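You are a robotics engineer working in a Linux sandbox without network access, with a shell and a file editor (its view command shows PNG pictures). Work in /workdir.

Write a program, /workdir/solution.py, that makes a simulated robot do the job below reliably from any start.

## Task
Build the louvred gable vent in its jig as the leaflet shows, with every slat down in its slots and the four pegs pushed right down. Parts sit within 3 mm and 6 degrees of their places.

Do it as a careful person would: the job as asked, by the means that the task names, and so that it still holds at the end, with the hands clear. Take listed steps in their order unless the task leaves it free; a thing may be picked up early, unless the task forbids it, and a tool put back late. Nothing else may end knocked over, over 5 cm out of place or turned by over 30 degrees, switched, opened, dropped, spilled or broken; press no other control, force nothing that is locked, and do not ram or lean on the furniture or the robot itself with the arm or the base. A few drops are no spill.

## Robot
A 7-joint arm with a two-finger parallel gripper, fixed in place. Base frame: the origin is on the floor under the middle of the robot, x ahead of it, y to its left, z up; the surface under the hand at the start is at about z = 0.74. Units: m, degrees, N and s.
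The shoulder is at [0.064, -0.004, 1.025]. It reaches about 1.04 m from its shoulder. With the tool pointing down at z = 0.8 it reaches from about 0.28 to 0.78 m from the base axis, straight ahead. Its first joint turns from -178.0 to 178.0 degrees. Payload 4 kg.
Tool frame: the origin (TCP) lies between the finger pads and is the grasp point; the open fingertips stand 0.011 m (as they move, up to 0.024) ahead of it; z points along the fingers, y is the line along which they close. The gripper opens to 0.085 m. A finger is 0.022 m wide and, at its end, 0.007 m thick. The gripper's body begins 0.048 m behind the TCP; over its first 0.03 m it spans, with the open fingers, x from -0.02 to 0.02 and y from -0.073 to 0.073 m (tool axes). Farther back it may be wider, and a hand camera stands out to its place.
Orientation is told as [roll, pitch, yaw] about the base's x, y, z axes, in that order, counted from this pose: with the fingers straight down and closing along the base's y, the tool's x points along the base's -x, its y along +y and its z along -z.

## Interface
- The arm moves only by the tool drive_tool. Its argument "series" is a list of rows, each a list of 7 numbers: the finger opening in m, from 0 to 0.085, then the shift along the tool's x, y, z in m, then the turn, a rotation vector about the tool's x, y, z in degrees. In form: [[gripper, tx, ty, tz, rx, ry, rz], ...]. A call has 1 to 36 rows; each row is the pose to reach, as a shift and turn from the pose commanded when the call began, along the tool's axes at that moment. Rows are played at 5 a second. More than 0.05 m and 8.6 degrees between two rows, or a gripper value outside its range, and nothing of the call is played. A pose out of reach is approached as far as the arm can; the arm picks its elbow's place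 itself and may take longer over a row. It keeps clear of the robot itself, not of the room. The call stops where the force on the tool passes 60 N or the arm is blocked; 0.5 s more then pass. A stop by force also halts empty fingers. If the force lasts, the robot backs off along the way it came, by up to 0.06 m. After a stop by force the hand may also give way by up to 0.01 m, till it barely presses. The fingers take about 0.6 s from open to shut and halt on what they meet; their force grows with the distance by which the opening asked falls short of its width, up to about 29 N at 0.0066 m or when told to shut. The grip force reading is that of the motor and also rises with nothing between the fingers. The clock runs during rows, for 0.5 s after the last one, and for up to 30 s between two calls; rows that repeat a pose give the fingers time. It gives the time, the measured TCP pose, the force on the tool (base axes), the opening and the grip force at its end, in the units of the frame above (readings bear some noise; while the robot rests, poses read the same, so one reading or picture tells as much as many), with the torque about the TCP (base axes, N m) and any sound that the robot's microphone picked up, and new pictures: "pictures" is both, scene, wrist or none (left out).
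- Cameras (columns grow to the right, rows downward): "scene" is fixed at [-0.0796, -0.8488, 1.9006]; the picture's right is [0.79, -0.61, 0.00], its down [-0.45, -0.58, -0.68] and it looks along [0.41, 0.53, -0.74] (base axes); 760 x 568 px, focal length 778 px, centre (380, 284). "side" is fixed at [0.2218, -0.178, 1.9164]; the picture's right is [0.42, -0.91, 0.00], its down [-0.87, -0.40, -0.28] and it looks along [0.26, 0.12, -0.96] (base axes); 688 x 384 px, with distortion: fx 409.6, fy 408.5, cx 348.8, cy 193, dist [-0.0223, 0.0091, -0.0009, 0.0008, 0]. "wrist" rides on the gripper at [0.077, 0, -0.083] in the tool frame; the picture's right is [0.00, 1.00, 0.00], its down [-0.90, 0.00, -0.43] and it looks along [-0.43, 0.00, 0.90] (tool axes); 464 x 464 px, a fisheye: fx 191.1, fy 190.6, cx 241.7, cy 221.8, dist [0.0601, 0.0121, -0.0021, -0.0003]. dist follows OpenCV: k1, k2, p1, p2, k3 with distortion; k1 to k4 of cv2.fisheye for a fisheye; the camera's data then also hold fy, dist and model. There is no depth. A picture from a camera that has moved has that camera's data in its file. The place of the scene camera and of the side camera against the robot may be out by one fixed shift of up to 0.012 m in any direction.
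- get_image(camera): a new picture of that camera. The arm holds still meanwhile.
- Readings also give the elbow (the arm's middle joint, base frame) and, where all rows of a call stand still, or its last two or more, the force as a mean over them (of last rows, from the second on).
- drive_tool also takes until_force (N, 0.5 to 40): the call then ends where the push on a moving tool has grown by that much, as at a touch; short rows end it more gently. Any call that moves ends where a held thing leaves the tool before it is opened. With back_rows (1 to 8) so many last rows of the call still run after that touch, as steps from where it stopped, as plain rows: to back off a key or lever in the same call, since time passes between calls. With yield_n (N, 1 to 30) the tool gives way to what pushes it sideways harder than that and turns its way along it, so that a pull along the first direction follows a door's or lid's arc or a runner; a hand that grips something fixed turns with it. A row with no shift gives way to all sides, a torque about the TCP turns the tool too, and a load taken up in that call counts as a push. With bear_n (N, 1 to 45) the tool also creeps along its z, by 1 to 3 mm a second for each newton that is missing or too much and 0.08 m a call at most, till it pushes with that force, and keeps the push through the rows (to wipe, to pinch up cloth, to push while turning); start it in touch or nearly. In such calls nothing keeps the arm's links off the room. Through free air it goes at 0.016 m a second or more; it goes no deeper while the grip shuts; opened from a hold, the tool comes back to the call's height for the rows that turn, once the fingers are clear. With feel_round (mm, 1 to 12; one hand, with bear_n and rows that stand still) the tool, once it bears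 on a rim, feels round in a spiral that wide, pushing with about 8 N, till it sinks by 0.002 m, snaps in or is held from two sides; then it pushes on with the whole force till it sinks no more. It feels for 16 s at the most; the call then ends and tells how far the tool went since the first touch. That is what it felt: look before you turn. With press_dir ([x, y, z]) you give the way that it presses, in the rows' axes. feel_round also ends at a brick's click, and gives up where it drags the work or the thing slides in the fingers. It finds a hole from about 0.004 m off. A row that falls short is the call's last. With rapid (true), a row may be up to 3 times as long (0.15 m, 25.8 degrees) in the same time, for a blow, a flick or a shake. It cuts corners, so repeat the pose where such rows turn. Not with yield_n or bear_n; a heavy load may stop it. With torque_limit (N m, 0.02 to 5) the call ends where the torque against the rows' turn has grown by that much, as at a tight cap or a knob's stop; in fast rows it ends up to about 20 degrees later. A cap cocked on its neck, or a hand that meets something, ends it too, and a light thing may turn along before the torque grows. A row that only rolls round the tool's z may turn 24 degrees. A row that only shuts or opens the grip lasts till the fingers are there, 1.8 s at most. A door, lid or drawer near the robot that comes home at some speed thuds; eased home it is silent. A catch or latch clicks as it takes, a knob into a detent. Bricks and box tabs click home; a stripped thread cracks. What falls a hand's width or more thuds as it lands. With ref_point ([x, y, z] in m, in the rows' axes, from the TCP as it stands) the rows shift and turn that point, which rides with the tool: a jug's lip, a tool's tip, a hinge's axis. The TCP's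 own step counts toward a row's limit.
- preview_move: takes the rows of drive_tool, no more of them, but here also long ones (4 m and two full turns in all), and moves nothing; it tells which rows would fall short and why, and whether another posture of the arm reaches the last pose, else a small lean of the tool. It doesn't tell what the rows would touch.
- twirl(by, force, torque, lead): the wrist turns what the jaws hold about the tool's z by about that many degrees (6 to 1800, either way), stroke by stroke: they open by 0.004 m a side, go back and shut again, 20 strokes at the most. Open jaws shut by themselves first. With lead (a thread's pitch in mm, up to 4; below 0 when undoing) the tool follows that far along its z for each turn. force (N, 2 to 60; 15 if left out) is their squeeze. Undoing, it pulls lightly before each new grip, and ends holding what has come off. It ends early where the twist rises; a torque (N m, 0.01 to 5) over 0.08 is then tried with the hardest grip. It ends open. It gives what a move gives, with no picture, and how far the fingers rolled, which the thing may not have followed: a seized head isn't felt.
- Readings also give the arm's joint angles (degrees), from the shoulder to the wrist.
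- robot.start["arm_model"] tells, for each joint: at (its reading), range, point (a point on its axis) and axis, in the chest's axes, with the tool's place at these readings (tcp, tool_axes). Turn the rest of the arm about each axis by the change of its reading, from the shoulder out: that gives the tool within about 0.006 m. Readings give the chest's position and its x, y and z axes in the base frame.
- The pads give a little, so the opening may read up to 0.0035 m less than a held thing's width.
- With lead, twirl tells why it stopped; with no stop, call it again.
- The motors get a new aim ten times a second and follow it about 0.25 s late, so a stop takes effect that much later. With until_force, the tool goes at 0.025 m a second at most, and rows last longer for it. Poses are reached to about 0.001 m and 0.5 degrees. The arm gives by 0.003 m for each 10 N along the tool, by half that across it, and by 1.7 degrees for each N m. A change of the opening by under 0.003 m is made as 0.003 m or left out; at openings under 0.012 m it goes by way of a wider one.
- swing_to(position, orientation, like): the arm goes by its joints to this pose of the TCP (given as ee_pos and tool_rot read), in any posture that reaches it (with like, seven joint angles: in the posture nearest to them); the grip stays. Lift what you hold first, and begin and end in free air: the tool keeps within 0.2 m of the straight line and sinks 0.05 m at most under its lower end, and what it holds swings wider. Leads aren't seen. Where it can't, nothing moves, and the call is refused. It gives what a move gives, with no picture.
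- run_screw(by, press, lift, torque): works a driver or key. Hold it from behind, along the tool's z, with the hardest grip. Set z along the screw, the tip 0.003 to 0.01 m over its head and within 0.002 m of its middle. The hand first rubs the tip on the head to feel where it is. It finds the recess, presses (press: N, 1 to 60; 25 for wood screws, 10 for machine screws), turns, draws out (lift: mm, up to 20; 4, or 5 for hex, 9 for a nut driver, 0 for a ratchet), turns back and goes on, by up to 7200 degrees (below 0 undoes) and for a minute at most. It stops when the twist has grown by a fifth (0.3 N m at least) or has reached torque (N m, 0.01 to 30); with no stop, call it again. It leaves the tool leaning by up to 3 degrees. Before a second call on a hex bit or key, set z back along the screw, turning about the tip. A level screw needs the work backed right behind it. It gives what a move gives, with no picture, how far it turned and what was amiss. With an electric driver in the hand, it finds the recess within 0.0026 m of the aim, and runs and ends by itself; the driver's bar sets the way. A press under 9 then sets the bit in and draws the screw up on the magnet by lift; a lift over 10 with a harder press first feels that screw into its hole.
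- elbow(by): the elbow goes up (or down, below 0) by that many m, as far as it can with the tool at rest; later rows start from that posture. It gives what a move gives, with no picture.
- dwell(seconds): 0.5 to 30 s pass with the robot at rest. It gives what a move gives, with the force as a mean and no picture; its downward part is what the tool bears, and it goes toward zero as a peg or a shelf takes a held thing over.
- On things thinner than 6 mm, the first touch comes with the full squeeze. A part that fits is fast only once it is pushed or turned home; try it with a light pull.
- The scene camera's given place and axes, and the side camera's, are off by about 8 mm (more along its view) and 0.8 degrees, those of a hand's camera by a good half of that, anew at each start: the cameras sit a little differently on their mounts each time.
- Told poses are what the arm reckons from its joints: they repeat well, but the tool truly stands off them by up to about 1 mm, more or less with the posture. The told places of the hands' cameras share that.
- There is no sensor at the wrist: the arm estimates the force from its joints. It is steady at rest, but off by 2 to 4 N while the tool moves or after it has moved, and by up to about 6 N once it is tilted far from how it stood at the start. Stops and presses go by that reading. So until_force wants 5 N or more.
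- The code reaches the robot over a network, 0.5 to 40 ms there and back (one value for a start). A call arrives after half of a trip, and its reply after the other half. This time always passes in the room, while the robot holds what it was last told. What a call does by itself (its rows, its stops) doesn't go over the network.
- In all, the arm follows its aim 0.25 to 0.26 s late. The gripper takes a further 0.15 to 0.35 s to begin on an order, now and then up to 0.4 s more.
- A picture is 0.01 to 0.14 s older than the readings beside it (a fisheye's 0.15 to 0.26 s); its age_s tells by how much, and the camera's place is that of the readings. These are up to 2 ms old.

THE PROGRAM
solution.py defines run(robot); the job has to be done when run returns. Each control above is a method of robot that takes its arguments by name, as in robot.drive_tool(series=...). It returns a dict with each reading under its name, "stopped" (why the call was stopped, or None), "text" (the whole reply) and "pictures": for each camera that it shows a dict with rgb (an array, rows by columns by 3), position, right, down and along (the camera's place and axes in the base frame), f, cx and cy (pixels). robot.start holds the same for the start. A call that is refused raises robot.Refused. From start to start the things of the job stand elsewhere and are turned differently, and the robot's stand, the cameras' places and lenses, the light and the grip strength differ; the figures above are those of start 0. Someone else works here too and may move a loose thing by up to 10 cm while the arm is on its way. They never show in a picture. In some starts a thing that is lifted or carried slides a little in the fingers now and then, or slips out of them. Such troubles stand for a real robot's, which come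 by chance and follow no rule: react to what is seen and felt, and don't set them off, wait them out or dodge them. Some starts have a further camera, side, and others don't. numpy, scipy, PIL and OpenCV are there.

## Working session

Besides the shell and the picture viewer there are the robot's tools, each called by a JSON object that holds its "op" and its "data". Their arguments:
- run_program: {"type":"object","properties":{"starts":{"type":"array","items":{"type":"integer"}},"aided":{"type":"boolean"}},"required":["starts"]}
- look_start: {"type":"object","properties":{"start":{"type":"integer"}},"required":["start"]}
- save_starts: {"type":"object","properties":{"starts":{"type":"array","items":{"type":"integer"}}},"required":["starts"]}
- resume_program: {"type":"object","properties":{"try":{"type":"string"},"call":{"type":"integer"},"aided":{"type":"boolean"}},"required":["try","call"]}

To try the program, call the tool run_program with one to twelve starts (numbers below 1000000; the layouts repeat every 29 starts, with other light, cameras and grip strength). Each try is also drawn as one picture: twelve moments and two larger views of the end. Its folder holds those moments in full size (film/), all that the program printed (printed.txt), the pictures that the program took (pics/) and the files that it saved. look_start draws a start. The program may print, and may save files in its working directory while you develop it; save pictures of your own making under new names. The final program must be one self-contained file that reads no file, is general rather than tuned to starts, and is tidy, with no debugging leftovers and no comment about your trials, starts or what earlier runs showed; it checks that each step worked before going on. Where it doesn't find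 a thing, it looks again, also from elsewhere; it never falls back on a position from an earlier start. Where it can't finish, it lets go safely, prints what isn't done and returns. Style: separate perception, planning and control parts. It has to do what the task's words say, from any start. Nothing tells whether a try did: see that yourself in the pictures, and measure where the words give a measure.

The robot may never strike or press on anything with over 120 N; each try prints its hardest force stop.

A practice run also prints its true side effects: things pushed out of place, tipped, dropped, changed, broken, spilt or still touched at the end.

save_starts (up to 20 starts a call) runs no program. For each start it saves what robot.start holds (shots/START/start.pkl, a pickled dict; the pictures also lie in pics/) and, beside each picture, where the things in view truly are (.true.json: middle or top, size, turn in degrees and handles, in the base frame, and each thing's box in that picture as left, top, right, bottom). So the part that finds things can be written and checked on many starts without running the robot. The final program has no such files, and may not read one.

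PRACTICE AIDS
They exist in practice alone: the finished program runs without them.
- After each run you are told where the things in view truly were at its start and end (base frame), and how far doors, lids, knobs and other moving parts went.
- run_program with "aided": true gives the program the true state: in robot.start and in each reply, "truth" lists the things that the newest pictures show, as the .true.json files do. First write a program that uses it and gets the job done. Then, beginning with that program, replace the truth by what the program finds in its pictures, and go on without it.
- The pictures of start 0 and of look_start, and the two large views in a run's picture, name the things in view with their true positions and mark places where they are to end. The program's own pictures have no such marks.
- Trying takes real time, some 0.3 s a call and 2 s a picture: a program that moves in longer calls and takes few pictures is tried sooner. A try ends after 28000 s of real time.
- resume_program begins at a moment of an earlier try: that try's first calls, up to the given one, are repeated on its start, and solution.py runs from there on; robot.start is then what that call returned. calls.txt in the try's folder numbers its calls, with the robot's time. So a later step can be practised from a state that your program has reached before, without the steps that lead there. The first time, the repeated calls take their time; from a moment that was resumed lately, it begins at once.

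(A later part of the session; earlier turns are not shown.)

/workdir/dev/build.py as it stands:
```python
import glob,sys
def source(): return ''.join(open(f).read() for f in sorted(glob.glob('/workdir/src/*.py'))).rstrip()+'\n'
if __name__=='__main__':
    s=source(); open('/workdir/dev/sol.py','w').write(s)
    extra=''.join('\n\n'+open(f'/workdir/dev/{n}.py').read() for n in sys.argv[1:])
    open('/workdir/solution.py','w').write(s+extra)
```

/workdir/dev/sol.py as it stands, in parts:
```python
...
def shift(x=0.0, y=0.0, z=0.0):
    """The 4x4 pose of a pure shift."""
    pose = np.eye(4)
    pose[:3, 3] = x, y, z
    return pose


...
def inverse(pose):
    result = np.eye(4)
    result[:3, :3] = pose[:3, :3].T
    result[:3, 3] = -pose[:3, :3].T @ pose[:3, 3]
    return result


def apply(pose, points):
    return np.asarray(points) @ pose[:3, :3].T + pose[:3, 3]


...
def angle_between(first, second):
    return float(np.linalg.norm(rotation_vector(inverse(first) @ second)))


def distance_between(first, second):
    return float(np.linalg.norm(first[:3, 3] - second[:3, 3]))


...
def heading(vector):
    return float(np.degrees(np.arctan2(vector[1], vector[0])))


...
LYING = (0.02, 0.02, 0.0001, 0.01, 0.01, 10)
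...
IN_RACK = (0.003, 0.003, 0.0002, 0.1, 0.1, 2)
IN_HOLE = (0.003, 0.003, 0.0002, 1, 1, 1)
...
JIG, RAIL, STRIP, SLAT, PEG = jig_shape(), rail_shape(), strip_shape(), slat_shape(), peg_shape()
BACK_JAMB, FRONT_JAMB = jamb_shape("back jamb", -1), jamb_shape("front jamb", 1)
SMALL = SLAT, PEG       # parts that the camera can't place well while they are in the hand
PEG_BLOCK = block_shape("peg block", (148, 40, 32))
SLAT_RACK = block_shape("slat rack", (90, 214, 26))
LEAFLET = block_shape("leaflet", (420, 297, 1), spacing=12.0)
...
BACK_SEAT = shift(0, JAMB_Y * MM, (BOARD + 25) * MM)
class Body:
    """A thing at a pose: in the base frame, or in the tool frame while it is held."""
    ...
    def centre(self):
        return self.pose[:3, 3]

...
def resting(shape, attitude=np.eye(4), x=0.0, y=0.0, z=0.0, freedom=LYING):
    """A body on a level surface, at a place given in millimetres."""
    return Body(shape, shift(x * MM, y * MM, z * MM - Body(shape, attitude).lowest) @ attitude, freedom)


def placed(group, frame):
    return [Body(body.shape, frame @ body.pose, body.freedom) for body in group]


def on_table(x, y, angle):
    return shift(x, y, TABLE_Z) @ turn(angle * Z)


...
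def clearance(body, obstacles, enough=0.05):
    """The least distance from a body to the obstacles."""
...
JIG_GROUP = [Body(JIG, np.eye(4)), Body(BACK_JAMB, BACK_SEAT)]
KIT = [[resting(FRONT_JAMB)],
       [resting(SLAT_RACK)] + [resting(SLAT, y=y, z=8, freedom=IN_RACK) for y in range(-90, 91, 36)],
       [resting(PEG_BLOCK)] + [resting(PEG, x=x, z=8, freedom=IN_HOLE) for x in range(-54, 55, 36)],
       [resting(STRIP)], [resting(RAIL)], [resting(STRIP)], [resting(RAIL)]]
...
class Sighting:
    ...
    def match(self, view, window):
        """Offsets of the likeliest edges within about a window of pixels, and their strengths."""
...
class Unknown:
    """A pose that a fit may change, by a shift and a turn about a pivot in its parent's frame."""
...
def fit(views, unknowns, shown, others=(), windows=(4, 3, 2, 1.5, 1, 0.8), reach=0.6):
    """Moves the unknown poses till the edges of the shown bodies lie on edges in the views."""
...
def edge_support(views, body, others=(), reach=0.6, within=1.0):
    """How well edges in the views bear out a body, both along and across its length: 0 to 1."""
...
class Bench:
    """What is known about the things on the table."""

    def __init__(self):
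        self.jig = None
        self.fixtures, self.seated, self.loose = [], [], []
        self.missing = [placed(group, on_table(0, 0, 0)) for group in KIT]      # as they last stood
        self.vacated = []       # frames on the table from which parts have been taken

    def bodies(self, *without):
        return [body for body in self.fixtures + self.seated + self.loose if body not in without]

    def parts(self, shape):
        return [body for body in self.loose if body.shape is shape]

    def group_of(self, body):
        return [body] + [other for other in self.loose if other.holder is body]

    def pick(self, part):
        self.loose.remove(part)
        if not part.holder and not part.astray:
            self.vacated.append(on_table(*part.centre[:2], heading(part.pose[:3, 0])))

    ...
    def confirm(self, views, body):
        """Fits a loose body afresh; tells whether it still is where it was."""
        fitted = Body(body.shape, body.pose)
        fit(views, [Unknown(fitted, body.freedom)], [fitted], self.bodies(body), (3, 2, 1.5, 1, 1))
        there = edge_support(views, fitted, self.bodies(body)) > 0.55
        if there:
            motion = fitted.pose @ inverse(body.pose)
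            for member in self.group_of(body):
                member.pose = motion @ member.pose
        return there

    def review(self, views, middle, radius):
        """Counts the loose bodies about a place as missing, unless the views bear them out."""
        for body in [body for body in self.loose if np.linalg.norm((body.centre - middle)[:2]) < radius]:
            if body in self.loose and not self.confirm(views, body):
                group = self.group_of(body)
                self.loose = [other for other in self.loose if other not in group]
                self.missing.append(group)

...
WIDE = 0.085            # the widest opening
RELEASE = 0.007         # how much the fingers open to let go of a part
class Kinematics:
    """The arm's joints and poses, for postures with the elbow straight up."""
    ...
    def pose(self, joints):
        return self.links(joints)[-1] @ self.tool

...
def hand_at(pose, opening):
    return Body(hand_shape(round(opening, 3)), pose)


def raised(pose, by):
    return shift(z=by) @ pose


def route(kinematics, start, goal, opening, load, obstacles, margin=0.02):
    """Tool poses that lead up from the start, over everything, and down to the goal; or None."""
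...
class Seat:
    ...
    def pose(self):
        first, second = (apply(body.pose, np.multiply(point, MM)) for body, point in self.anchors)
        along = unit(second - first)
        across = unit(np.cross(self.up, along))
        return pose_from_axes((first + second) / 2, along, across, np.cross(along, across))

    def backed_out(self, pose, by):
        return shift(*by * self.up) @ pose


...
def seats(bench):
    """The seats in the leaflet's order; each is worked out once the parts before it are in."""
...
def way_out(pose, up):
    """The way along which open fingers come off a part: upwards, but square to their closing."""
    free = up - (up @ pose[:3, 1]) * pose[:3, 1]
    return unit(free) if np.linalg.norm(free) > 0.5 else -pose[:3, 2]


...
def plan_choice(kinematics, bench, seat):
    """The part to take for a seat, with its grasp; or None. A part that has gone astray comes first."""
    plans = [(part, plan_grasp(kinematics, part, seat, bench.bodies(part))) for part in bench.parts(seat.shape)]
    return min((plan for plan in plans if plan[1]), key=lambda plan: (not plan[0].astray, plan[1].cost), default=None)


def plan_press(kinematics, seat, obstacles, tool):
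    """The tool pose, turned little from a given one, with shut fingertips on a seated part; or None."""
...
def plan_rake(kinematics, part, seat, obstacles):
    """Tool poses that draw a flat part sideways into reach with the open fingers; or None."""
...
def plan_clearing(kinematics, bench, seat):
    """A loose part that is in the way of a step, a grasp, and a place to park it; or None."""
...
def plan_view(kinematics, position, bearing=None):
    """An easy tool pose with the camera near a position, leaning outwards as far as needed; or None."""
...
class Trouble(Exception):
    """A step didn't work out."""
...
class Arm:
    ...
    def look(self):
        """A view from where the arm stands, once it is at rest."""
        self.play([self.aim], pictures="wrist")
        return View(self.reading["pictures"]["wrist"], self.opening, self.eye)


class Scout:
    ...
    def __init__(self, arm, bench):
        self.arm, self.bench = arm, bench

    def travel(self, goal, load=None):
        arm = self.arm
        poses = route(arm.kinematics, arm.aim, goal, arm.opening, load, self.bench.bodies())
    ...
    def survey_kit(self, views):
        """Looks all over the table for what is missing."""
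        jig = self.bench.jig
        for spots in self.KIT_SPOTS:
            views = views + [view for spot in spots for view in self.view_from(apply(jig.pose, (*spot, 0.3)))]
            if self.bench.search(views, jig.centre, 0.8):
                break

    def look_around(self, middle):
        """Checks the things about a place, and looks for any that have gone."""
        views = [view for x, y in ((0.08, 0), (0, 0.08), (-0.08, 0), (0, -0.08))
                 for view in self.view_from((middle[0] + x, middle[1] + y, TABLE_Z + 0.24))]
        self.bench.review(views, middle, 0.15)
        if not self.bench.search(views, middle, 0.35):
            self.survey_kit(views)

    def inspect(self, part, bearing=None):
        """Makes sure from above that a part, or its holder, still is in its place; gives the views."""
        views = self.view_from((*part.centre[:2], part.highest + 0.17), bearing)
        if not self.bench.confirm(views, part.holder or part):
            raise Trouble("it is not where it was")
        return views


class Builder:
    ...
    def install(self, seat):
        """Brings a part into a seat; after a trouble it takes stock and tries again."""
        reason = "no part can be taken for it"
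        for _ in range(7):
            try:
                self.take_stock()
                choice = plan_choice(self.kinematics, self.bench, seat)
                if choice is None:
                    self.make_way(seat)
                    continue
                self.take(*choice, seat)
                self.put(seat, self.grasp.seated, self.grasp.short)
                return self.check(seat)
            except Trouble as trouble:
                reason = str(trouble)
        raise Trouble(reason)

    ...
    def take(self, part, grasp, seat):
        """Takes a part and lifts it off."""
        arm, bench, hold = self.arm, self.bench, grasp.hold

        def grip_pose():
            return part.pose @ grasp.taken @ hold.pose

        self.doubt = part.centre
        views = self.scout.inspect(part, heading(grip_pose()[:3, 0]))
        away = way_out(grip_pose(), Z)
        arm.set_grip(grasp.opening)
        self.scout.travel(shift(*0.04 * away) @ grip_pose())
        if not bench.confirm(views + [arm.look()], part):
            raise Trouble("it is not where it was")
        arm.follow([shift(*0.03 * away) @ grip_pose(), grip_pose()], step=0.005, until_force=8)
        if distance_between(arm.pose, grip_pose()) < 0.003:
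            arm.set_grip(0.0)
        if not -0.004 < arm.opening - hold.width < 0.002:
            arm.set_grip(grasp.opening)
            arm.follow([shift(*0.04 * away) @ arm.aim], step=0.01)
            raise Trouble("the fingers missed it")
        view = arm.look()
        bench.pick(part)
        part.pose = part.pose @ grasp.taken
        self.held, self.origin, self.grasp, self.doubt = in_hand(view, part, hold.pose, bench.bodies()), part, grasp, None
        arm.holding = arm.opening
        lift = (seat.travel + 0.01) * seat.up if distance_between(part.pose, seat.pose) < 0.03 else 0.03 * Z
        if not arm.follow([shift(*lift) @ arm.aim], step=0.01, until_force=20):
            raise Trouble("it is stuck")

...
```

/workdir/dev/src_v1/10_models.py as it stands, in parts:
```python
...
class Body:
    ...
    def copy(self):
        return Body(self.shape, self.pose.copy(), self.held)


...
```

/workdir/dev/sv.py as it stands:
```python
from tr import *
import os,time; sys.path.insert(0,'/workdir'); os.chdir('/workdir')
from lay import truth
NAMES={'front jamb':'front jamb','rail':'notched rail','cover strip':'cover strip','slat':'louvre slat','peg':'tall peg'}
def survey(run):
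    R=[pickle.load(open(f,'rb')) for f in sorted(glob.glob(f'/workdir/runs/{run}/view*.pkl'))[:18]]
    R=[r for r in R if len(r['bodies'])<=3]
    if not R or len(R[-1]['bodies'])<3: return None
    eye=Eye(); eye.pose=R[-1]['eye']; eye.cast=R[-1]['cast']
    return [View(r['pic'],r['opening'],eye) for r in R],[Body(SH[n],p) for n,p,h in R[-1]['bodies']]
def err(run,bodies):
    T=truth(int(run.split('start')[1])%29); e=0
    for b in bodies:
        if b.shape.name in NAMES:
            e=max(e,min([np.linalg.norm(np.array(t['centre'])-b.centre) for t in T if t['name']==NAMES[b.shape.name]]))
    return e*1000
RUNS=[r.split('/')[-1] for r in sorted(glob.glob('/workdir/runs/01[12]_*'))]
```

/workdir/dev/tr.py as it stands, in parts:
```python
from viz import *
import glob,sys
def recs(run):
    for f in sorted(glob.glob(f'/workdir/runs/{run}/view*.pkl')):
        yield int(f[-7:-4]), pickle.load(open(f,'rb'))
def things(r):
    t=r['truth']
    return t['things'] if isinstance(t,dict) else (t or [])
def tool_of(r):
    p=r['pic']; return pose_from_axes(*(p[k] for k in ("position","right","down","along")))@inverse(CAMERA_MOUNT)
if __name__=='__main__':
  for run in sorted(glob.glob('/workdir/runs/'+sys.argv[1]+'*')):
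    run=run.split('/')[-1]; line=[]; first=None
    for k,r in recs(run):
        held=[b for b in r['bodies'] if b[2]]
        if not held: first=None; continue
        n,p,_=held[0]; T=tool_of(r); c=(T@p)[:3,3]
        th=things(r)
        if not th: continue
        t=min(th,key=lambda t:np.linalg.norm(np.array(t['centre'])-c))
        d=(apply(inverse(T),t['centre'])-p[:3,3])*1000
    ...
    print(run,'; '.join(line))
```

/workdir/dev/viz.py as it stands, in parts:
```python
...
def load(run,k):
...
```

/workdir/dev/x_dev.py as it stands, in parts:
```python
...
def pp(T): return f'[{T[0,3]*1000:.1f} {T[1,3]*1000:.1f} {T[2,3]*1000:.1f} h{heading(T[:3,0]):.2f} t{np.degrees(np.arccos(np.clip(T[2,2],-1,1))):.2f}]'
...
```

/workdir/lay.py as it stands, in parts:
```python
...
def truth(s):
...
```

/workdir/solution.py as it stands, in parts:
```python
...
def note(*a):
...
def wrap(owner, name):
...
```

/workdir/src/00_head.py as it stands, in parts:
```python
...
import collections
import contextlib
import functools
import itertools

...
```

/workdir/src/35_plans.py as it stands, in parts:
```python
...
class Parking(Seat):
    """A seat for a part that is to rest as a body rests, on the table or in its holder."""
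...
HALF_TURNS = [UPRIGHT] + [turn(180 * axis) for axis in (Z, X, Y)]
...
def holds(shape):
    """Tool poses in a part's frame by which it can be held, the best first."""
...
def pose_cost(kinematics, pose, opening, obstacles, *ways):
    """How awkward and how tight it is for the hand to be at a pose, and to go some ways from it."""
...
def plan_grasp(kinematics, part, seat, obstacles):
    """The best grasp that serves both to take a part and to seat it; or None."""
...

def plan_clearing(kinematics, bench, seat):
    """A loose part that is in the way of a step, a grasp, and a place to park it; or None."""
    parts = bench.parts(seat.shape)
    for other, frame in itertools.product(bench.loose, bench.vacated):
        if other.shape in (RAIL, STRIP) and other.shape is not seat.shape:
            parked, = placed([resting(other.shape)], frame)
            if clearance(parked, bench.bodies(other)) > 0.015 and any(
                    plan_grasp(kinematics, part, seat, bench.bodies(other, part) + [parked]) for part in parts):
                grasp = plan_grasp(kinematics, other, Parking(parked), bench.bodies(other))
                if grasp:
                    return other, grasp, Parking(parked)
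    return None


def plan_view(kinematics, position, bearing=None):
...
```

```bash
cd /workdir/dev; cat > t26.py <<'E'
# confirm thresholds on recorded views above parts
from sv import *
from multiprocessing import Pool
import sol,re
def one(run):
    txt=open(f'/workdir/runs/{run}/notes.txt').read().splitlines(); out={}
    for i,l in enumerate(txt):
        m=re.match(r'c\d+ v(\d+) (front jamb|slat|rail|cover strip|peg)( \d)? cost',l)
        if not m: continue
        k=int(m.group(1))+1
        try: v1,_=load(run,k); v2,B=load(run,k+1)
        except Exception: continue
        v1.eye=v2.eye
        tips=apply(v2.tool,(0,0,0.06)); part=min([b for b in B if b.shape.name==m.group(2)],key=lambda b:np.linalg.norm(b.centre-tips))
        part.freedom={SLAT:IN_RACK,PEG:IN_HOLE}.get(part.shape,LYING)
        b=Bench(); b.loose=B; hold={SLAT:SLAT_RACK,PEG:PEG_BLOCK}.get(part.shape); main=[x for x in B if x.shape is hold][0] if hold else part
        for vs,x,tag in (([v1],main,'1'),([v1,v2],part,'2')):
            p=x.pose; b.confirm(vs,x); s=edge_support(vs,x,b.bodies(x)); out.setdefault(x.shape.name[:7]+tag,[]).append((s,distance_between(p,x.pose)*1000))
            if tag=='1':
                w=[]
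                for d in ((0.03,0.02),(0,0.036),(0.036,0),(-0.07,0)):
                    y=Body(x.shape,x.pose@shift(*d)); bb=Bench(); bb.loose=[o for o in B if o is not x and not (hold and o.shape is part.shape)]+[y]
                    f=Body(y.shape,y.pose); fit(vs,[Unknown(f,LYING)],[f],bb.bodies(y),(3,2,1.5,1,1)); w.append(edge_support(vs,f,bb.bodies(y)))
                out.setdefault('X'+x.shape.name[:7],[]).append((-max(w),0))
    return run+' '+' '.join(f'{n}:{min(s for s,_ in v):.2f}'+(f'/{max(d for _,d in v):.1f}' if n[0]!='X' else '') for n,v in out.items())
cv2.setNumThreads(1)
with Pool(2) as p:
    for l in p.imap(one,RUNS[:12]+RUNS[18:]): print(l,flush=True)
E
OMP_NUM_THREADS=1 OPENBLAS_NUM_THREADS=1 python3 t26.py
```

```text
011_start100 front j1:0.88/0.0 Xfront j:-0.56 front j2:0.93/0.1 slat ra1:0.87/0.5 Xslat ra:-0.46 slat2:0.81/0.5
011_start101 front j1:0.94/0.0 Xfront j:-0.72 front j2:0.90/0.1 slat ra1:0.75/0.8 Xslat ra:-0.74 slat2:0.69/1.5 rail1:0.97/0.1 Xrail:-0.66 rail2:0.98/0.2 cover s1:0.96/0.1 Xcover s:-0.61 cover s2:0.97/0.4 peg blo1:0.94/0.4 Xpeg blo:-0.58 peg2:0.66/0.7
011_start102 front j1:0.97/0.0 Xfront j:-0.69 front j2:0.97/0.1 slat ra1:0.90/0.5 Xslat ra:-0.56 slat2:0.91/0.6
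011_start103 front j1:0.91/0.0 Xfront j:-0.48 front j2:0.81/0.1 slat ra1:0.73/0.7 Xslat ra:-0.54 slat2:0.70/0.7 rail1:0.97/0.1 Xrail:-0.49 rail2:0.98/0.1 cover s1:0.95/0.1 Xcover s:-0.46 cover s2:0.97/0.5 peg blo1:0.87/0.8 Xpeg blo:-0.57 peg2:0.49/0.8
011_start104 front j1:0.96/0.0 Xfront j:-0.59 front j2:0.94/0.2 slat ra1:0.53/3.6 Xslat ra:-0.61 slat2:0.81/0.2
011_start105 front j1:0.89/0.0 Xfront j:-0.64 front j2:0.92/0.3 slat ra1:0.86/0.5 Xslat ra:-0.53 slat2:0.68/0.4
011_start107 front j1:0.94/0.0 Xfront j:-0.51 front j2:0.85/0.3 slat ra1:0.75/1.2 Xslat ra:-0.48 slat2:0.73/0.6 rail1:0.97/0.1 Xrail:-0.35 rail2:0.98/0.2 cover s1:0.95/0.1 Xcover s:-0.36 cover s2:0.98/0.8 peg blo1:0.93/0.6 Xpeg blo:-0.66 peg2:0.61/0.3
011_start108 front j1:0.97/0.0 Xfront j:-0.52 front j2:0.94/0.1 slat ra1:0.85/0.8 Xslat ra:-0.40 slat2:0.79/0.9 rail1:0.97/0.1 Xrail:-0.58 rail2:0.98/0.2 cover s1:0.96/0.1 Xcover s:-0.45 cover s2:0.98/0.7 peg blo1:0.93/0.5 Xpeg blo:-0.50 peg2:0.66/0.8
011_start109 front j1:0.94/0.0 Xfront j:-0.61 front j2:0.98/0.2 slat ra1:0.52/0.7 Xslat ra:-0.67 slat2:0.75/1.3 rail1:0.94/0.0 Xrail:-0.55 rail2:0.97/0.2 cover s1:0.96/0.1 Xcover s:-0.47 cover s2:0.98/0.3 peg blo1:0.95/0.7 Xpeg blo:-0.61 peg2:0.78/0.4
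011_start110 front j1:0.95/0.0 Xfront j:-0.62 front j2:0.97/0.1 slat ra1:0.75/0.7 Xslat ra:-0.49 slat2:0.75/0.3 rail1:0.97/0.1 Xrail:-0.60 rail2:0.98/0.1 cover s1:0.95/0.0 Xcover s:-0.55 cover s2:0.98/0.2 peg blo1:0.88/0.3 Xpeg blo:-0.53 peg2:0.67/1.0
011_start111 front j1:0.91/0.1 Xfront j:-0.60 front j2:0.90/0.1 slat ra1:0.86/0.8 Xslat ra:-0.49 slat2:0.79/0.7 rail1:0.97/0.1 Xrail:-0.56 rail2:0.98/0.2 cover s1:0.95/0.1 Xcover s:-0.43 cover s2:0.98/0.4 peg blo1:0.94/0.7 Xpeg blo:-0.55 peg2:0.77/0.6
011_start112 front j1:0.95/0.1 Xfront j:-0.61 front j2:0.93/0.1 slat ra1:0.85/0.7 Xslat ra:-0.53 slat2:0.76/0.3
012_start114 front j1:0.93/0.0 Xfront j:-0.64 front j2:0.96/0.3 slat ra1:0.81/0.4 Xslat ra:-0.51 slat2:0.77/0.4
012_start115 front j1:0.96/0.0 Xfront j:-0.65 front j2:0.94/0.2 slat ra1:0.89/0.5 Xslat ra:-0.51 slat2:0.71/0.9
012_start116 
012_start117 front j1:0.97/0.0 Xfront j:-0.58 front j2:0.97/0.2 slat ra1:0.86/0.6 Xslat ra:-0.57 slat2:0.77/0.9
012_start118 front j1:0.94/0.0 Xfront j:-0.62 front j2:0.95/0.2 slat ra1:0.85/0.7 Xslat ra:-0.48 slat2:0.74/0.3
012_start119 front j1:0.96/0.0 Xfront j:-0.69 front j2:0.98/0.2 slat ra1:0.91/0.5 Xslat ra:-0.71 slat2:0.70/0.9
```

```bash
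cd /workdir/dev; cat > plan.py <<'E'
# offline plan check on all layouts
from sv import *
from multiprocessing import Pool
KNOWN={}
for d in sorted(glob.glob('/workdir/runs/0[01]*')):
    fs=sorted(glob.glob(d+'/view*.pkl'))
    if len(fs)>14:
        r=pickle.load(open(fs[14],'rb'))
        b={n:p for n,p,h in r['bodies']}
        if 'leaflet' in b: KNOWN[int(d.split('start')[1])%29]=(b['jig'],b['leaflet'])
def bench_of(s):
    T=truth(s); get=lambda n:[t for t in T if t['name']==n]; b=Bench(); b.missing=[]
    if s in KNOWN: jig,leaf=KNOWN[s]
    else:
        j0,l0=KNOWN[{5:20,9:21,26:17}.get(s,13)]; jig=j0
        if get('back jamb'):
            t=get('back jamb')[0]; a=t['yaw']; a=a if np.cos(np.radians(a+90)-np.arctan2(t['centre'][1],t['centre'][0]))>0 else a+180
            jig=on_table(*t['centre'][:2],a)@shift(y=-0.077)
        leaf=jig@inverse(j0)@l0
    b.jig,jamb=placed(JIG_GROUP,jig); b.seated=[jamb]; b.fixtures=[b.jig,Body(LEAFLET,leaf)]
    for n,sh in (('front jamb',FRONT_JAMB),('notched rail',RAIL),('cover strip',STRIP)):
        for t in get(n):
            a=t['yaw']
            b.loose+=placed([resting(sh)],on_table(*t['centre'][:2],a))
    for n,g,off in (('louvre slat',KIT[1],90),('tall peg',KIT[2],0)):
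        P=np.array([t['centre'][:2] for t in get(n)]); d=np.linalg.svd(P-P.mean(0))[2][0]
        bs=placed(g,on_table(*P.mean(0),heading(d)+off)); b.loose+=bs
        for x in bs[1:]: x.holder=bs[0]
    return b
def one(s):
    K=Kinematics(pickle.load(open(f'/workdir/shots/{s}/start.pkl','rb'))); b=bench_of(s); out=[]; t0=time.process_time()
    for seat in seats(b):
        for _ in range(3):
            c=plan_choice(K,b,seat)
            if c: break
            for part in b.parts(seat.shape):
                r=plan_rake(K,part,seat,b.bodies(part))
                if r: d=(r[1]-r[0])[:3,3]; part.pose=shift(*d*(1-0.02/np.linalg.norm(d)))@part.pose; out.append(f'RAKE{np.linalg.norm(d)*1000:.0f}'); break
            else:
                cl=plan_clearing(K,b,seat)
                if not cl: return f'{s} '+' '.join(out)+' FAIL '+seat.label
                b.pick(cl[0]); b.loose.append(cl[2].body); out.append('CLEAR')
        part,g=c; b.pick(part); held=Body(part.shape,inverse(g.hold.pose),held=True); p=part.pose@g.taken@g.hold.pose; goal=seat.pose@g.seated@g.hold.pose; f=''
        v=plan_view(K,np.array([*part.centre[:2],part.highest+0.17]),heading(p[:3,0]))
        if v is None or clearance(hand_at(v,WIDE),b.bodies())<0.02: f+='V'
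        elif route(K,v,shift(*0.04*way_out(p,Z))@p,g.opening,None,b.bodies()) is None: f+='A'
        if route(K,raised(p,0.03),seat.backed_out(goal,seat.travel+0.025),g.hold.width,held,b.bodies()) is None: f+='R'
        if seat.shape in SMALL:
            top=plan_press(K,seat,b.bodies(),goal)
            if top is None: f+='P'
            elif route(K,shift(*0.04*way_out(goal,seat.up))@goal,seat.backed_out(top,0.05),0.0,None,b.bodies()) is None: f+='Q'
            elif angle_between(top,goal)>12: f+='t'
        out.append(f'{g.cost:.1f}{f}'+('s' if g.short else '')); b.seated.append(Body(seat.shape,seat.pose))
    return f'{s} '+' '.join(out)+f' {time.process_time()-t0:.0f}s'
if __name__=='__main__':
  cv2.setNumThreads(1)
  with Pool(2) as p:
    for l in p.imap(one,[int(a) for a in sys.argv[1:]] or range(29)): print(l,flush=True)
E
OMP_NUM_THREADS=1 OPENBLAS_NUM_THREADS=1 python3 plan.py
```

```text
0 0.0 0.3 0.3 0.3 0.5 0.7 0.6 2.9 0.0 0.2 0.2 0.5s 0.5s 0.5s 0.5s 3s
1 0.0 0.3 0.3 0.3 0.5 0.7 1.2s 2.1 0.0 0.2 0.4 0.7s 0.5s 0.5s 0.5s 3s
2 0.0 0.3 0.3 0.3 0.3 0.3 0.0 2.1 1.0 0.2 0.4 0.5s 0.5s 0.5s 0.5s 3s
3 0.2 0.3 0.3 0.3 0.3 0.3 0.0 2.1 0.0 0.2 0.8 0.5s 0.5s 0.5s 0.5s 3s
4 0.0 0.3 0.3 0.3 0.3 0.3 0.7s 2.1 0.0 0.3 0.6 0.5s 0.5s 0.5s 0.5s 3s
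5 0.0 0.3 0.3 0.3 0.3 0.3 0.7s 2.1 0.0 0.2 0.8 0.5s 0.5s 0.5s 0.5s 3s
6 0.3 0.3 0.3 0.3 0.3 0.3 0.0 2.1 0.0 0.2 RAKE48 1.0 0.5s 0.5s 0.5s 0.5s 3s
7 0.0 0.3 0.3 0.5 0.9 1.1t 1.2t 2.1 0.0 0.2 0.2 0.6s 0.7s 0.5s 0.5s 5s
8 0.3 0.3 0.3 0.3 0.3 0.3 0.5s 2.1 FAIL rail 2
9 0.0 0.3 0.3 0.3 0.8s 1.3s 2.3s FAIL rail 1
10 0.0 0.3 0.3 0.3 0.4 0.5 0.4 2.1 0.0 0.2 0.5 0.7s 0.5s 0.5s 0.5s 3s
11 0.3 0.3 0.3 0.3 0.3 0.3 0.0 2.1 0.0 0.2 0.4 0.5s 0.5s 0.5s 0.5s 3s
12 0.1 0.3 0.3 0.3 0.3 0.3 0.2 2.1 0.0 0.2 0.2 0.5s 0.5s 0.5s 0.5s 3s
13 0.0 0.3 0.3 0.3 0.3 0.7 1.9ts 2.1 0.0 0.2 0.2 0.5s 0.5s 0.5s 0.5s 3s
14 0.5 0.3 0.3 0.3 0.5 0.9 1.5t 2.1 0.0 0.2 0.8 0.5s 0.7s 0.5s 0.5s 4s
15 0.6 0.3 0.3 0.3 0.3 0.5 0.4 2.1 0.0 0.2 2.0 0.5s 0.5s 0.5s 0.5s 3s
16 0.2 0.3 0.3 0.3 0.3 0.3 0.2 2.1 0.0 0.2 0.2 0.5s 0.5s 0.5s 0.5s 2s
17 0.0 0.3 0.3 0.3 0.3 0.5 0.2 2.1 0.0 0.2 0.7 0.7s 0.5s 0.5s 0.5s 3s
18 0.0 0.3 0.3 0.3 0.3 0.3 0.2 2.1 0.0 0.2 0.6 0.5s 0.5s 0.5s 0.5s 3s
19 0.0 0.3 0.3 0.3 0.3 0.3 0.0 2.1 0.0 FAIL cover strip 1
20 0.0 0.3 0.3 0.3 0.3 0.3 0.7s 2.1 0.6 0.2 1.1 0.5s 0.5s 0.5s 0.5s 3s
21 0.0 0.3 0.3 0.3 0.3 0.3 0.2 2.1 0.0 0.2 0.4 0.5s 0.5s 0.5s 0.5s 3s
22 0.0 0.3 0.3 0.3 0.5 0.7 0.6 2.1 0.2 0.2 0.5 0.5s 0.5s 0.5s 0.5s 3s
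23 0.5 0.3 0.3 0.3 0.5 0.7 0.6 2.1 0.0 0.2 0.4 0.7s 0.5s 0.5s 0.5s 3s
24 0.0 0.3 0.3 0.3 0.3 0.3 0.0 2.1 0.0 0.2 0.2 0.5s 0.5s 0.5s 0.5s 3s
25 0.3 0.3 0.3 0.3 0.3 0.3 0.0 2.1 0.2 0.2 0.2 0.5s 0.5s 0.5s 0.5s 3s
26 0.0 0.3 0.3 0.3 0.3 0.4 0.2 2.1 0.0 0.2 RAKE48 1.6 0.7s 0.5s 0.5s 0.5s 4s
27 0.4 0.3 0.3 0.3 0.3 0.3 0.0 2.1 0.5 0.2 0.2 0.5s 0.5s 0.5s 0.5s 3s
28 0.0 0.3 0.3 0.3 0.3 0.3 0.7s 2.1 0.0 0.2 0.6 0.5s 0.5s 0.5s 0.5s 3s
```

```bash
cd /workdir/dev; cat > t27.py <<'E'
from plan import *
for s,label in ((8,'rail'),(9,'rail'),(19,'cover'),(6,'cover'),(26,'cover')):
    K=Kinematics(pickle.load(open(f'/workdir/shots/{s}/start.pkl','rb'))); b=bench_of(s); print('LAYOUT',s,K.shoulder,pp(b.jig.pose))
    for seat in seats(b):
        if seat.label.startswith(label):
            for part in b.parts(seat.shape):
                tk=set();st=set(); ob=b.bodies(part)
                for h in holds(part.shape):
                    pitch=round(np.degrees(np.arccos(-h.pose[2,2])))
                    if any(pose_cost(K,part.pose@sp@h.pose,h.width+0.008,ob,0.05*Z)<np.inf for sp in HALF_TURNS[:2]): tk.add(pitch)
                    if any(pose_cost(K,seat.pose@sp@h.pose,h.width+RELEASE,ob,(seat.travel+0.025)*Z)<np.inf for sp in HALF_TURNS[:2]): st.add(pitch)
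                print(seat.label,pp(part.pose),'r %.3f'%np.linalg.norm((part.centre-K.shoulder)[:2]),'take',sorted(tk),'seat',sorted(st))
        else: b.loose.remove(b.parts(seat.shape)[0])
        b.seated.append(Body(seat.shape,seat.pose))
        if seat.label==label+' 2' or seat.label=='cover strip 2': break
E
python3 t27.py; cat src_v1/35_plans.py | sed -n 60,110p
```

```text
LAYOUT 8 [0.06 0.   1.02] [535.0 -130.0 740.0 h-90.00 t0.00]
rail 1 [515.0 -342.0 765.0 h-9.00 t0.00] r 0.569 take [0, 5, 10, 15, 20, 25, 30, 35, 40, 45] seat [0, 5, 10, 15, 20]
rail 1 [731.0 -404.0 765.0 h-149.00 t0.00] r 0.783 take [25, 30, 35, 40, 45, 50, 55] seat [0, 5, 10, 15, 20]
rail 2 [515.0 -342.0 765.0 h-9.00 t0.00] r 0.569 take [0, 5, 10, 15, 20, 25, 30, 35, 40, 45] seat [0, 5, 10, 15]
rail 2 [731.0 -404.0 765.0 h-149.00 t0.00] r 0.783 take [25, 30, 35, 40, 45, 50, 55] seat [0, 5, 10, 15]
LAYOUT 9 [0.06 0.   1.02] [505.5 322.1 739.9 h-44.97 t0.01]
rail 1 [558.0 202.0 765.0 h47.00 t0.00] r 0.537 take [] seat [0, 5, 10, 15, 20]
rail 1 [599.0 136.0 765.0 h-131.00 t0.00] r 0.556 take [0, 5, 10, 15, 20, 25, 30, 35, 40, 45, 50] seat []
rail 2 [558.0 202.0 765.0 h47.00 t0.00] r 0.537 take [] seat [0, 5, 10, 15, 20]
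rail 2 [599.0 136.0 765.0 h-131.00 t0.00] r 0.556 take [0, 5, 10, 15, 20, 25, 30, 35, 40, 45, 50] seat [0, 5, 10, 15, 20]
LAYOUT 19 [0.06 0.   1.02] [535.0 -30.5 740.0 h-89.88 t0.00]
cover strip 1 [814.0 41.0 747.5 h43.00 t0.00] r 0.755 take [] seat [0, 5, 10, 15, 20, 25, 30, 35, 40, 45, 50]
cover strip 1 [920.0 -38.0 747.5 h-113.00 t0.00] r 0.861 take [] seat [0, 5, 10, 15, 20, 25, 30, 35, 40, 45, 50]
cover strip 2 [814.0 41.0 747.5 h43.00 t0.00] r 0.755 take [] seat [0, 5, 10, 15, 20, 25, 30, 35, 40, 45, 50]
cover strip 2 [920.0 -38.0 747.5 h-113.00 t0.00] r 0.861 take [] seat [0, 5, 10, 15, 20, 25, 30, 35, 40, 45, 50]
LAYOUT 6 [ 0.06 -0.    1.02] [535.0 -130.0 740.0 h-90.00 t0.00]
cover strip 1 [501.0 -503.0 747.5 h3.00 t0.00] r 0.669 take [0, 5, 10, 15, 20, 25, 30, 35, 40, 45, 50] seat [0, 5, 10, 15, 20, 25, 30, 35, 40, 45, 50]
cover strip 1 [491.0 -634.0 747.5 h19.00 t0.00] r 0.767 take [] seat [0, 5, 10, 15, 20, 25, 30, 35, 40, 45, 50]
cover strip 2 [501.0 -503.0 747.5 h3.00 t0.00] r 0.669 take [0, 5, 10, 15, 20, 25, 30, 35, 40, 45, 50] seat [0, 5, 10, 15, 20, 25, 30, 35, 40, 45, 50]
cover strip 2 [491.0 -634.0 747.5 h19.00 t0.00] r 0.767 take [] seat [0, 5, 10, 15, 20, 25, 30, 35, 40, 45, 50]
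LAYOUT 26 [ 0.06 -0.    1.02] [505.5 392.6 740.0 h-45.07 t0.01]
cover strip 1 [787.0 94.0 747.5 h45.00 t0.00] r 0.733 take [0, 5, 10, 15, 20, 25, 30, 35, 40, 45, 50] seat [0, 5, 10, 15, 20, 25, 30, 35, 40, 45, 50]
cover strip 1 [844.0 -21.0 747.5 h71.00 t0.00] r 0.784 take [] seat [0, 5, 10, 15, 20, 25, 30, 35, 40, 45, 50]
cover strip 2 [787.0 94.0 747.5 h45.00 t0.00] r 0.733 take [0, 5, 10, 15, 20, 25, 30, 35, 40, 45, 50] seat [0, 5, 10, 15, 20, 25, 30, 35, 40, 45, 50]
cover strip 2 [844.0 -21.0 747.5 h71.00 t0.00] r 0.784 take [] seat [0, 5, 10, 15, 20, 25, 30, 35, 40, 45, 50]


def plan_grasp(kinematics, part, seat, obstacles):
    """The best grasp that serves both to take a part and to seat it; or None."""
    shape, width = part.shape, part.shape.size[1]
    depth, best_pitch, offsets = GRIPS[shape]
    spins = [turn(angle * Z) for angle in range(0, 360, 15 if shape is PEG else 180)]
    options = sorted((abs(pitch - best_pitch) / 25 + abs(along) / 0.04, pitch, along)
                     for pitch in range(0, 46, 5) for along in offsets)
    best = None
    for cost, pitch, along in options:
        if best and cost >= best.cost:
            break
        hold = hold_pose(shape, along, pitch, depth - 0.0115 * np.sin(np.radians(pitch)))
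        taking = [(pose_cost(kinematics, part.pose @ spin @ hold, width + 2 * slack, obstacles, 0.05 * Z)
                   + (0.01 - slack) * 100, k, slack) for k, spin in enumerate(spins) for slack in (0.01, 0.007, 0.004)]
        seating = [pose_cost(kinematics, seat.pose @ spin @ hold, width + RELEASE, obstacles,
                             (seat.travel + 0.02) * seat.up) for spin in spins]
        for take, k, slack in taking:
            j = k if shape is FRONT_JAMB else int(np.argmin(seating))
            if cost + take + seating[j] < (best.cost if best else np.inf):
                best = Grasp(cost + take + seating[j], hold, pitch, width + 2 * slack, spins[k], spins[j])
    return best


def plan_view(kinematics, position, bearing=None):
    """An easy tool pose with the camera near a position, leaning outwards as far as needed; or None."""
    outward = unit((position - kinematics.shoulder) * [1, 1, 0])
    options = []
    for pitch, back, swing in itertools.product((0, 10, 20, 30), (0, 0.04, 0.08, 0.14), (0, -20, 20, -45, 45)):
        facing = swing + (heading(outward) if bearing is None else bearing)
        pose = viewpoint(position - back * outward, facing, pitch)
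        options.append((2 * kinematics.strain(pose) + pitch / 30 + back / 0.05 + abs(swing) / 30, pose))
    cost, pose = min(options, key=lambda option: option[0])
    return pose if cost < np.inf else None


def wiggle(seat, goal, start, end, reach=0.0012):
    """Tool poses that work a part inwards from one depth to another, shaking it to all sides."""
    frame, poses = seat.pose, []
    spin = 0 if seat.shape is PEG else 0.7 * np.degrees(reach / seat.shape.high[0])
    for row, share in enumerate(np.linspace(0, 1, 34)):
        size = min(1, 3 * share, 8 * (1 - share))
        x, y, angle = size * np.sin(row * np.array([0.55, 0.95, 0.7]))
        offset = frame @ shift(reach * x, reach * y) @ turn(spin * angle * Z) @ inverse(frame)
        poses.append(seat.backed_out(offset @ goal, start + share * (end - start)))
    return poses
```

```bash
cd /workdir; python3 - <<'E'
p='/workdir/src/35_plans.py'; s=open(p).read()
a=s.index('def plan_clearing('); b=s.index('def plan_view(')
s=s[:a]+'''def plan_clearing(kinematics, bench, seat):
    """A part to park elsewhere, since it is in the way or lies awkwardly, its grasp and the place; or None."""
    for part, frame in itertools.product(bench.parts(RAIL) + bench.parts(STRIP), bench.vacated):
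        parked, = placed([resting(part.shape)], frame)
        after = copy.copy(bench)
        after.loose = [parked if body is part else body for body in bench.loose]
        if clearance(parked, bench.bodies(part)) > 0.015 and plan_choice(kinematics, after, seat):
            grasp = plan_grasp(kinematics, part, Parking(parked), bench.bodies(part))
            if grasp:
                return part, grasp, Parking(parked)
    return None


'''+s[b:]
open(p,'w').write(s)
p='/workdir/src/00_head.py'; s=open(p).read()
s=s.replace('import contextlib\n','import contextlib\nimport copy\n'); open(p,'w').write(s)

p='/workdir/dev/plan.py'; s=open(p).read()
a=s.index('        j0,l0=KNOWN'); b=s.index("        if get('back jamb')")
s=s[:a]+'''        j0,l0=KNOWN[13]; P=pickle.load(open(f'/workdir/shots/{s}/start.pkl','rb'))['pictures']['scene']
        def red(j):
            q=apply(j@BACK_SEAT,BACK_JAMB.shell)-P['position']; z=q@P['along']; u=(P['cx']+P['f']*(q@P['right'])/z).astype(int).clip(0,759); v=(P['cy']+P['f']*(q@P['down'])/z).astype(int).clip(0,P['rgb'].shape[0]-1)
            c=np.log(P['rgb'][v,u]+10.); return np.clip(c[:,0]-c[:,1],0,0.5).mean()
        jig=max([j for j,_ in KNOWN.values()],key=red)
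'''+s[b:]
open(p,'w').write(s)
E
cd dev; python3 build.py x_dev; python3 -c "
from plan import *
print(sorted({pp(j)[:24] for j,_ in KNOWN.values()}))
for s in (5,9,19,26): print(s,pp(bench_of(s).jig.pose))"; OMP_NUM_THREADS=1 OPENBLAS_NUM_THREADS=1 python3 plan.py 5 8 9 19 26
```

```text
['[434.7 392.6 740.0 h-44.', '[435.4 463.1 740.0 h-45.', '[470.2 427.6 740.0 h-45.', '[470.7 357.9 739.9 h-45.', '[505.5 321.0 739.9 h-45.', '[505.5 322.1 739.9 h-44.', '[505.5 322.2 739.9 h-45.', '[505.5 392.6 740.0 h-45.', '[505.9 322.1 739.9 h-44.', '[534.8 -80.7 740.0 h-90.', '[534.9 -180.7 739.9 h-90', '[535.0 -30.5 740.0 h-89.', '[535.1 19.9 740.0 h-89.9', '[535.2 -80.8 739.9 h-90.', '[535.3 -30.5 739.9 h-89.', '[535.3 -31.3 739.9 h-90.', '[536.2 -129.7 739.9 h-89', '[540.9 357.1 740.0 h-44.', '[541.4 357.1 739.9 h-45.']
5 [505.5 321.0 739.9 h-45.04 t0.01]
9 [434.7 392.6 740.0 h-44.91 t0.01]
19 [540.9 357.1 740.0 h-44.91 t0.01]
26 [540.9 357.1 740.0 h-44.91 t0.01]
5 0.0 0.3 0.3 0.3 0.3 0.3 0.7s 2.1 0.0 0.2 0.8 0.5s 0.5s 0.5s 0.5s 3s
8 0.3 0.3 0.3 0.3 0.3 0.3 0.5s 2.1 CLEAR 0.2 0.2 1.1 0.5s 0.5s 0.5s 0.5s 3s
9 0.0 0.3 0.3 0.3 0.3 0.3 0.0 2.1 0.0 0.2 0.2 0.5s 0.5s 0.5s 0.5s 3s
19 0.0 0.3 0.3 0.3 0.5 0.7 0.6 2.1 0.0 0.4 RAKE123 1.3 0.7s 0.5s 0.5s 0.5s 3s
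26 0.0 0.3 0.3 0.3 0.5 0.7 0.6 2.1 0.0 0.2 RAKE48 1.6 0.7s 0.5s 0.5s 0.5s 3s
```

```bash
cd /workdir; python3 - <<'E'
p='/workdir/src/25_finding.py'; s=open(p).read()
s=s.replace('''        there = edge_support(views, fitted, self.bodies(body)) > 0.55
''','''        there = edge_support(views, fitted, self.bodies(body)) > self.SUPPORT.get(body.shape, 0.75)
''')
s=s.replace('''    """What is known about the things on the table."""
''','''    """What is known about the things on the table."""

    SUPPORT = {SLAT_RACK: 0.6, PEG_BLOCK: 0.65, SLAT: 0.55, PEG: 0.4}   # needed for things with faint edges
''')
open(p,'w').write(s)
p='/workdir/src/50_job.py'; s=open(p).read()
s=s.replace('''        self.arm, self.bench = arm, bench

''','''        self.arm, self.bench = arm, bench
        self.fresh = []     # bodies that the last look around has borne out

''')
s=s.replace('''            self.survey_kit(views)

''','''            self.survey_kit(views)
        self.fresh = self.bench.near(middle)

    def confirm(self, views, body):
        if not self.bench.confirm(views, body) and body not in self.fresh:
            raise Trouble("it is not where it was")

''')
s=s.replace('''        if not self.bench.confirm(views, part.holder or part):
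            raise Trouble("it is not where it was")
        return views''','''        self.confirm(views, part.holder or part)
        return views''')
s=s.replace('''        if not bench.confirm(views + [arm.look()], part):
            raise Trouble("it is not where it was")
''','''        self.scout.confirm(views + [arm.look()], part)
''')
s=s.replace("self.bench.review(views, middle, 0.15)","self.bench.review(views, middle)")
s=s.replace('''        reason = "no part can be taken for it"
''','''        reason, self.scout.fresh = "no part can be taken for it", []
''')
open(p,'w').write(s)
p='/workdir/src/25_finding.py'; s=open(p).read()
s=s.replace('''    def review(self, views, middle, radius):''','''    def review(self, views, middle):''')
s=s.replace('''        for body in [body for body in self.loose if np.linalg.norm((body.centre - middle)[:2]) < radius]:
''','''        for body in self.near(middle):
''')
s=s.replace('''    def group_of(self''','''    def near(self, middle):
        return [body for body in self.loose if np.linalg.norm((body.centre - middle)[:2]) < 0.15]

    def group_of(self''')
open(p,'w').write(s)
E
cat > dev/x_look.py <<'E'
@wrap(Builder, 'install')
def _(old, self, seat):
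    if seat.label in ('slat 3', 'slat 6', 'peg 1', 'peg 4') and self.bench.parts(seat.shape):
        self.doubt = self.bench.parts(seat.shape)[0].centre; note('LOOK', seat.label)
    old(self, seat)
E
cd dev; python3 build.py x_dev x_look; cd ..; python3 -c "
import ast;ast.parse(open('solution.py').read())"; python3 -m pyflakes dev/sol.py 2>&1 | head; sed -n '/^class Builder/,$p' src/50_job.py | head -120
```

```text
python3.13: No module named pyflakes
class Builder:
    """Surveys the table, then takes the parts one by one and seats them."""

    def __init__(self, robot):
        self.arm, self.bench = Arm(robot), Bench()
        self.scout, self.kinematics = Scout(self.arm, self.bench), self.arm.kinematics
        self.held = self.origin = self.grasp = None     # the part in the hand, as it lay, and how it is held
        self.doubt = None                               # a place about which things may have moved
        self.step = "finding the kit"

    def build(self):
        self.scout.survey_kit(self.scout.survey_jig())
        for seat in seats(self.bench):
            self.step = seat.label
            self.install(seat)

    def install(self, seat):
        """Brings a part into a seat; after a trouble it takes stock and tries again."""
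        reason, self.scout.fresh = "no part can be taken for it", []
        for _ in range(7):
            try:
                self.take_stock()
                choice = plan_choice(self.kinematics, self.bench, seat)
                if choice is None:
                    self.make_way(seat)
                    continue
                self.take(*choice, seat)
                self.put(seat, self.grasp.seated, self.grasp.short)
                return self.check(seat)
            except Trouble as trouble:
                reason = str(trouble)
        raise Trouble(reason)

    def take_stock(self):
        """Empties the hand, and finds out where things are after a trouble."""
        if self.held and self.arm.holding:
            self.park(Parking(self.origin))
        if self.held:
            self.doubt = (self.arm.pose @ self.held.pose)[:3, 3]
            self.bench.stray(self.origin, False)
            self.held = None
        if self.doubt is not None:
            self.scout.look_around(self.doubt)
            self.doubt = None

    def make_way(self, seat):
        """Draws a part into reach, or moves another out of its way, or else has the table searched."""
        bench = self.bench
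        for part in bench.parts(seat.shape):
            poses = plan_rake(self.kinematics, part, seat, bench.bodies(part))
            if poses:
                return self.rake(part, *poses)
        clearing = plan_clearing(self.kinematics, bench, seat)
        if clearing:
            self.take(*clearing)
            self.park(clearing[-1], self.grasp.seated)
        else:
            self.doubt = (bench.parts(seat.shape) + [bench.jig])[0].centre

    def rake(self, part, start, end):
        arm = self.arm
        self.doubt, before = part.centre, part.centre.copy()
        self.scout.inspect(part)
        start, end = (shift(*part.centre - before) @ pose for pose in (start, end))
        self.scout.travel(raised(start, 0.04))
        if arm.follow([start], step=0.005, until_force=8):
            self.doubt = part.centre + (end - start)[:3, 3] / 2
            arm.follow([end], step=0.005, until_force=15)
        arm.follow([raised(blend(arm.aim, start, 0.05), 0.03)], step=0.01)

    def take(self, part, grasp, seat):
        """Takes a part and lifts it off."""
        arm, bench, hold = self.arm, self.bench, grasp.hold

        def grip_pose():
            return part.pose @ grasp.taken @ hold.pose

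        self.doubt = part.centre
        views = self.scout.inspect(part, heading(grip_pose()[:3, 0]))
        away = way_out(grip_pose(), Z)
        arm.set_grip(grasp.opening)
        self.scout.travel(shift(*0.04 * away) @ grip_pose())
        self.scout.confirm(views + [arm.look()], part)
        arm.follow([shift(*0.03 * away) @ grip_pose(), grip_pose()], step=0.005, until_force=8)
        if distance_between(arm.pose, grip_pose()) < 0.003:
            arm.set_grip(0.0)
        if not -0.004 < arm.opening - hold.width < 0.002:
            arm.set_grip(grasp.opening)
            arm.follow([shift(*0.04 * away) @ arm.aim], step=0.01)
            raise Trouble("the fingers missed it")
        view = arm.look()
        bench.pick(part)
        part.pose = part.pose @ grasp.taken
        self.held, self.origin, self.grasp, self.doubt = in_hand(view, part, hold.pose, bench.bodies()), part, grasp, None
        arm.holding = arm.opening
        lift = (seat.travel + 0.01) * seat.up if distance_between(part.pose, seat.pose) < 0.03 else 0.03 * Z
        if not arm.follow([shift(*lift) @ arm.aim], step=0.01, until_force=20):
            raise Trouble("it is stuck")

    def aim(self, seat, spin):
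        """Looks at the held part and its seat; gives the told tool pose that puts it there."""
        view = self.arm.look()
        if self.held.shape not in SMALL:
            locate_held(view, self.held, self.bench.bodies())
        self.bench.sight(view, self.held, PINCHED)
        return seat.pose @ spin @ inverse(self.held.pose) @ inverse(view.slack)

    def put(self, seat, spin, short):
        """Puts the held part in a seat, lets go, and draws the hand off."""
        arm = self.arm
        goal = seat.pose @ spin @ inverse(self.held.pose)
        self.scout.travel(seat.backed_out(goal, seat.travel + 0.025), self.held)
        goal = self.aim(seat, spin)
        for _ in range(4):
            arm.follow([seat.backed_out(goal, seat.travel + (0.016 if seat.shape in SMALL else 0.008))], step=0.01)
            goal = self.aim(seat, spin)
            try:
                if self.insert(seat, goal, short) < seat.secure:
                    break
            except Slipped:     # it may have dropped into its seat; the check will tell
```

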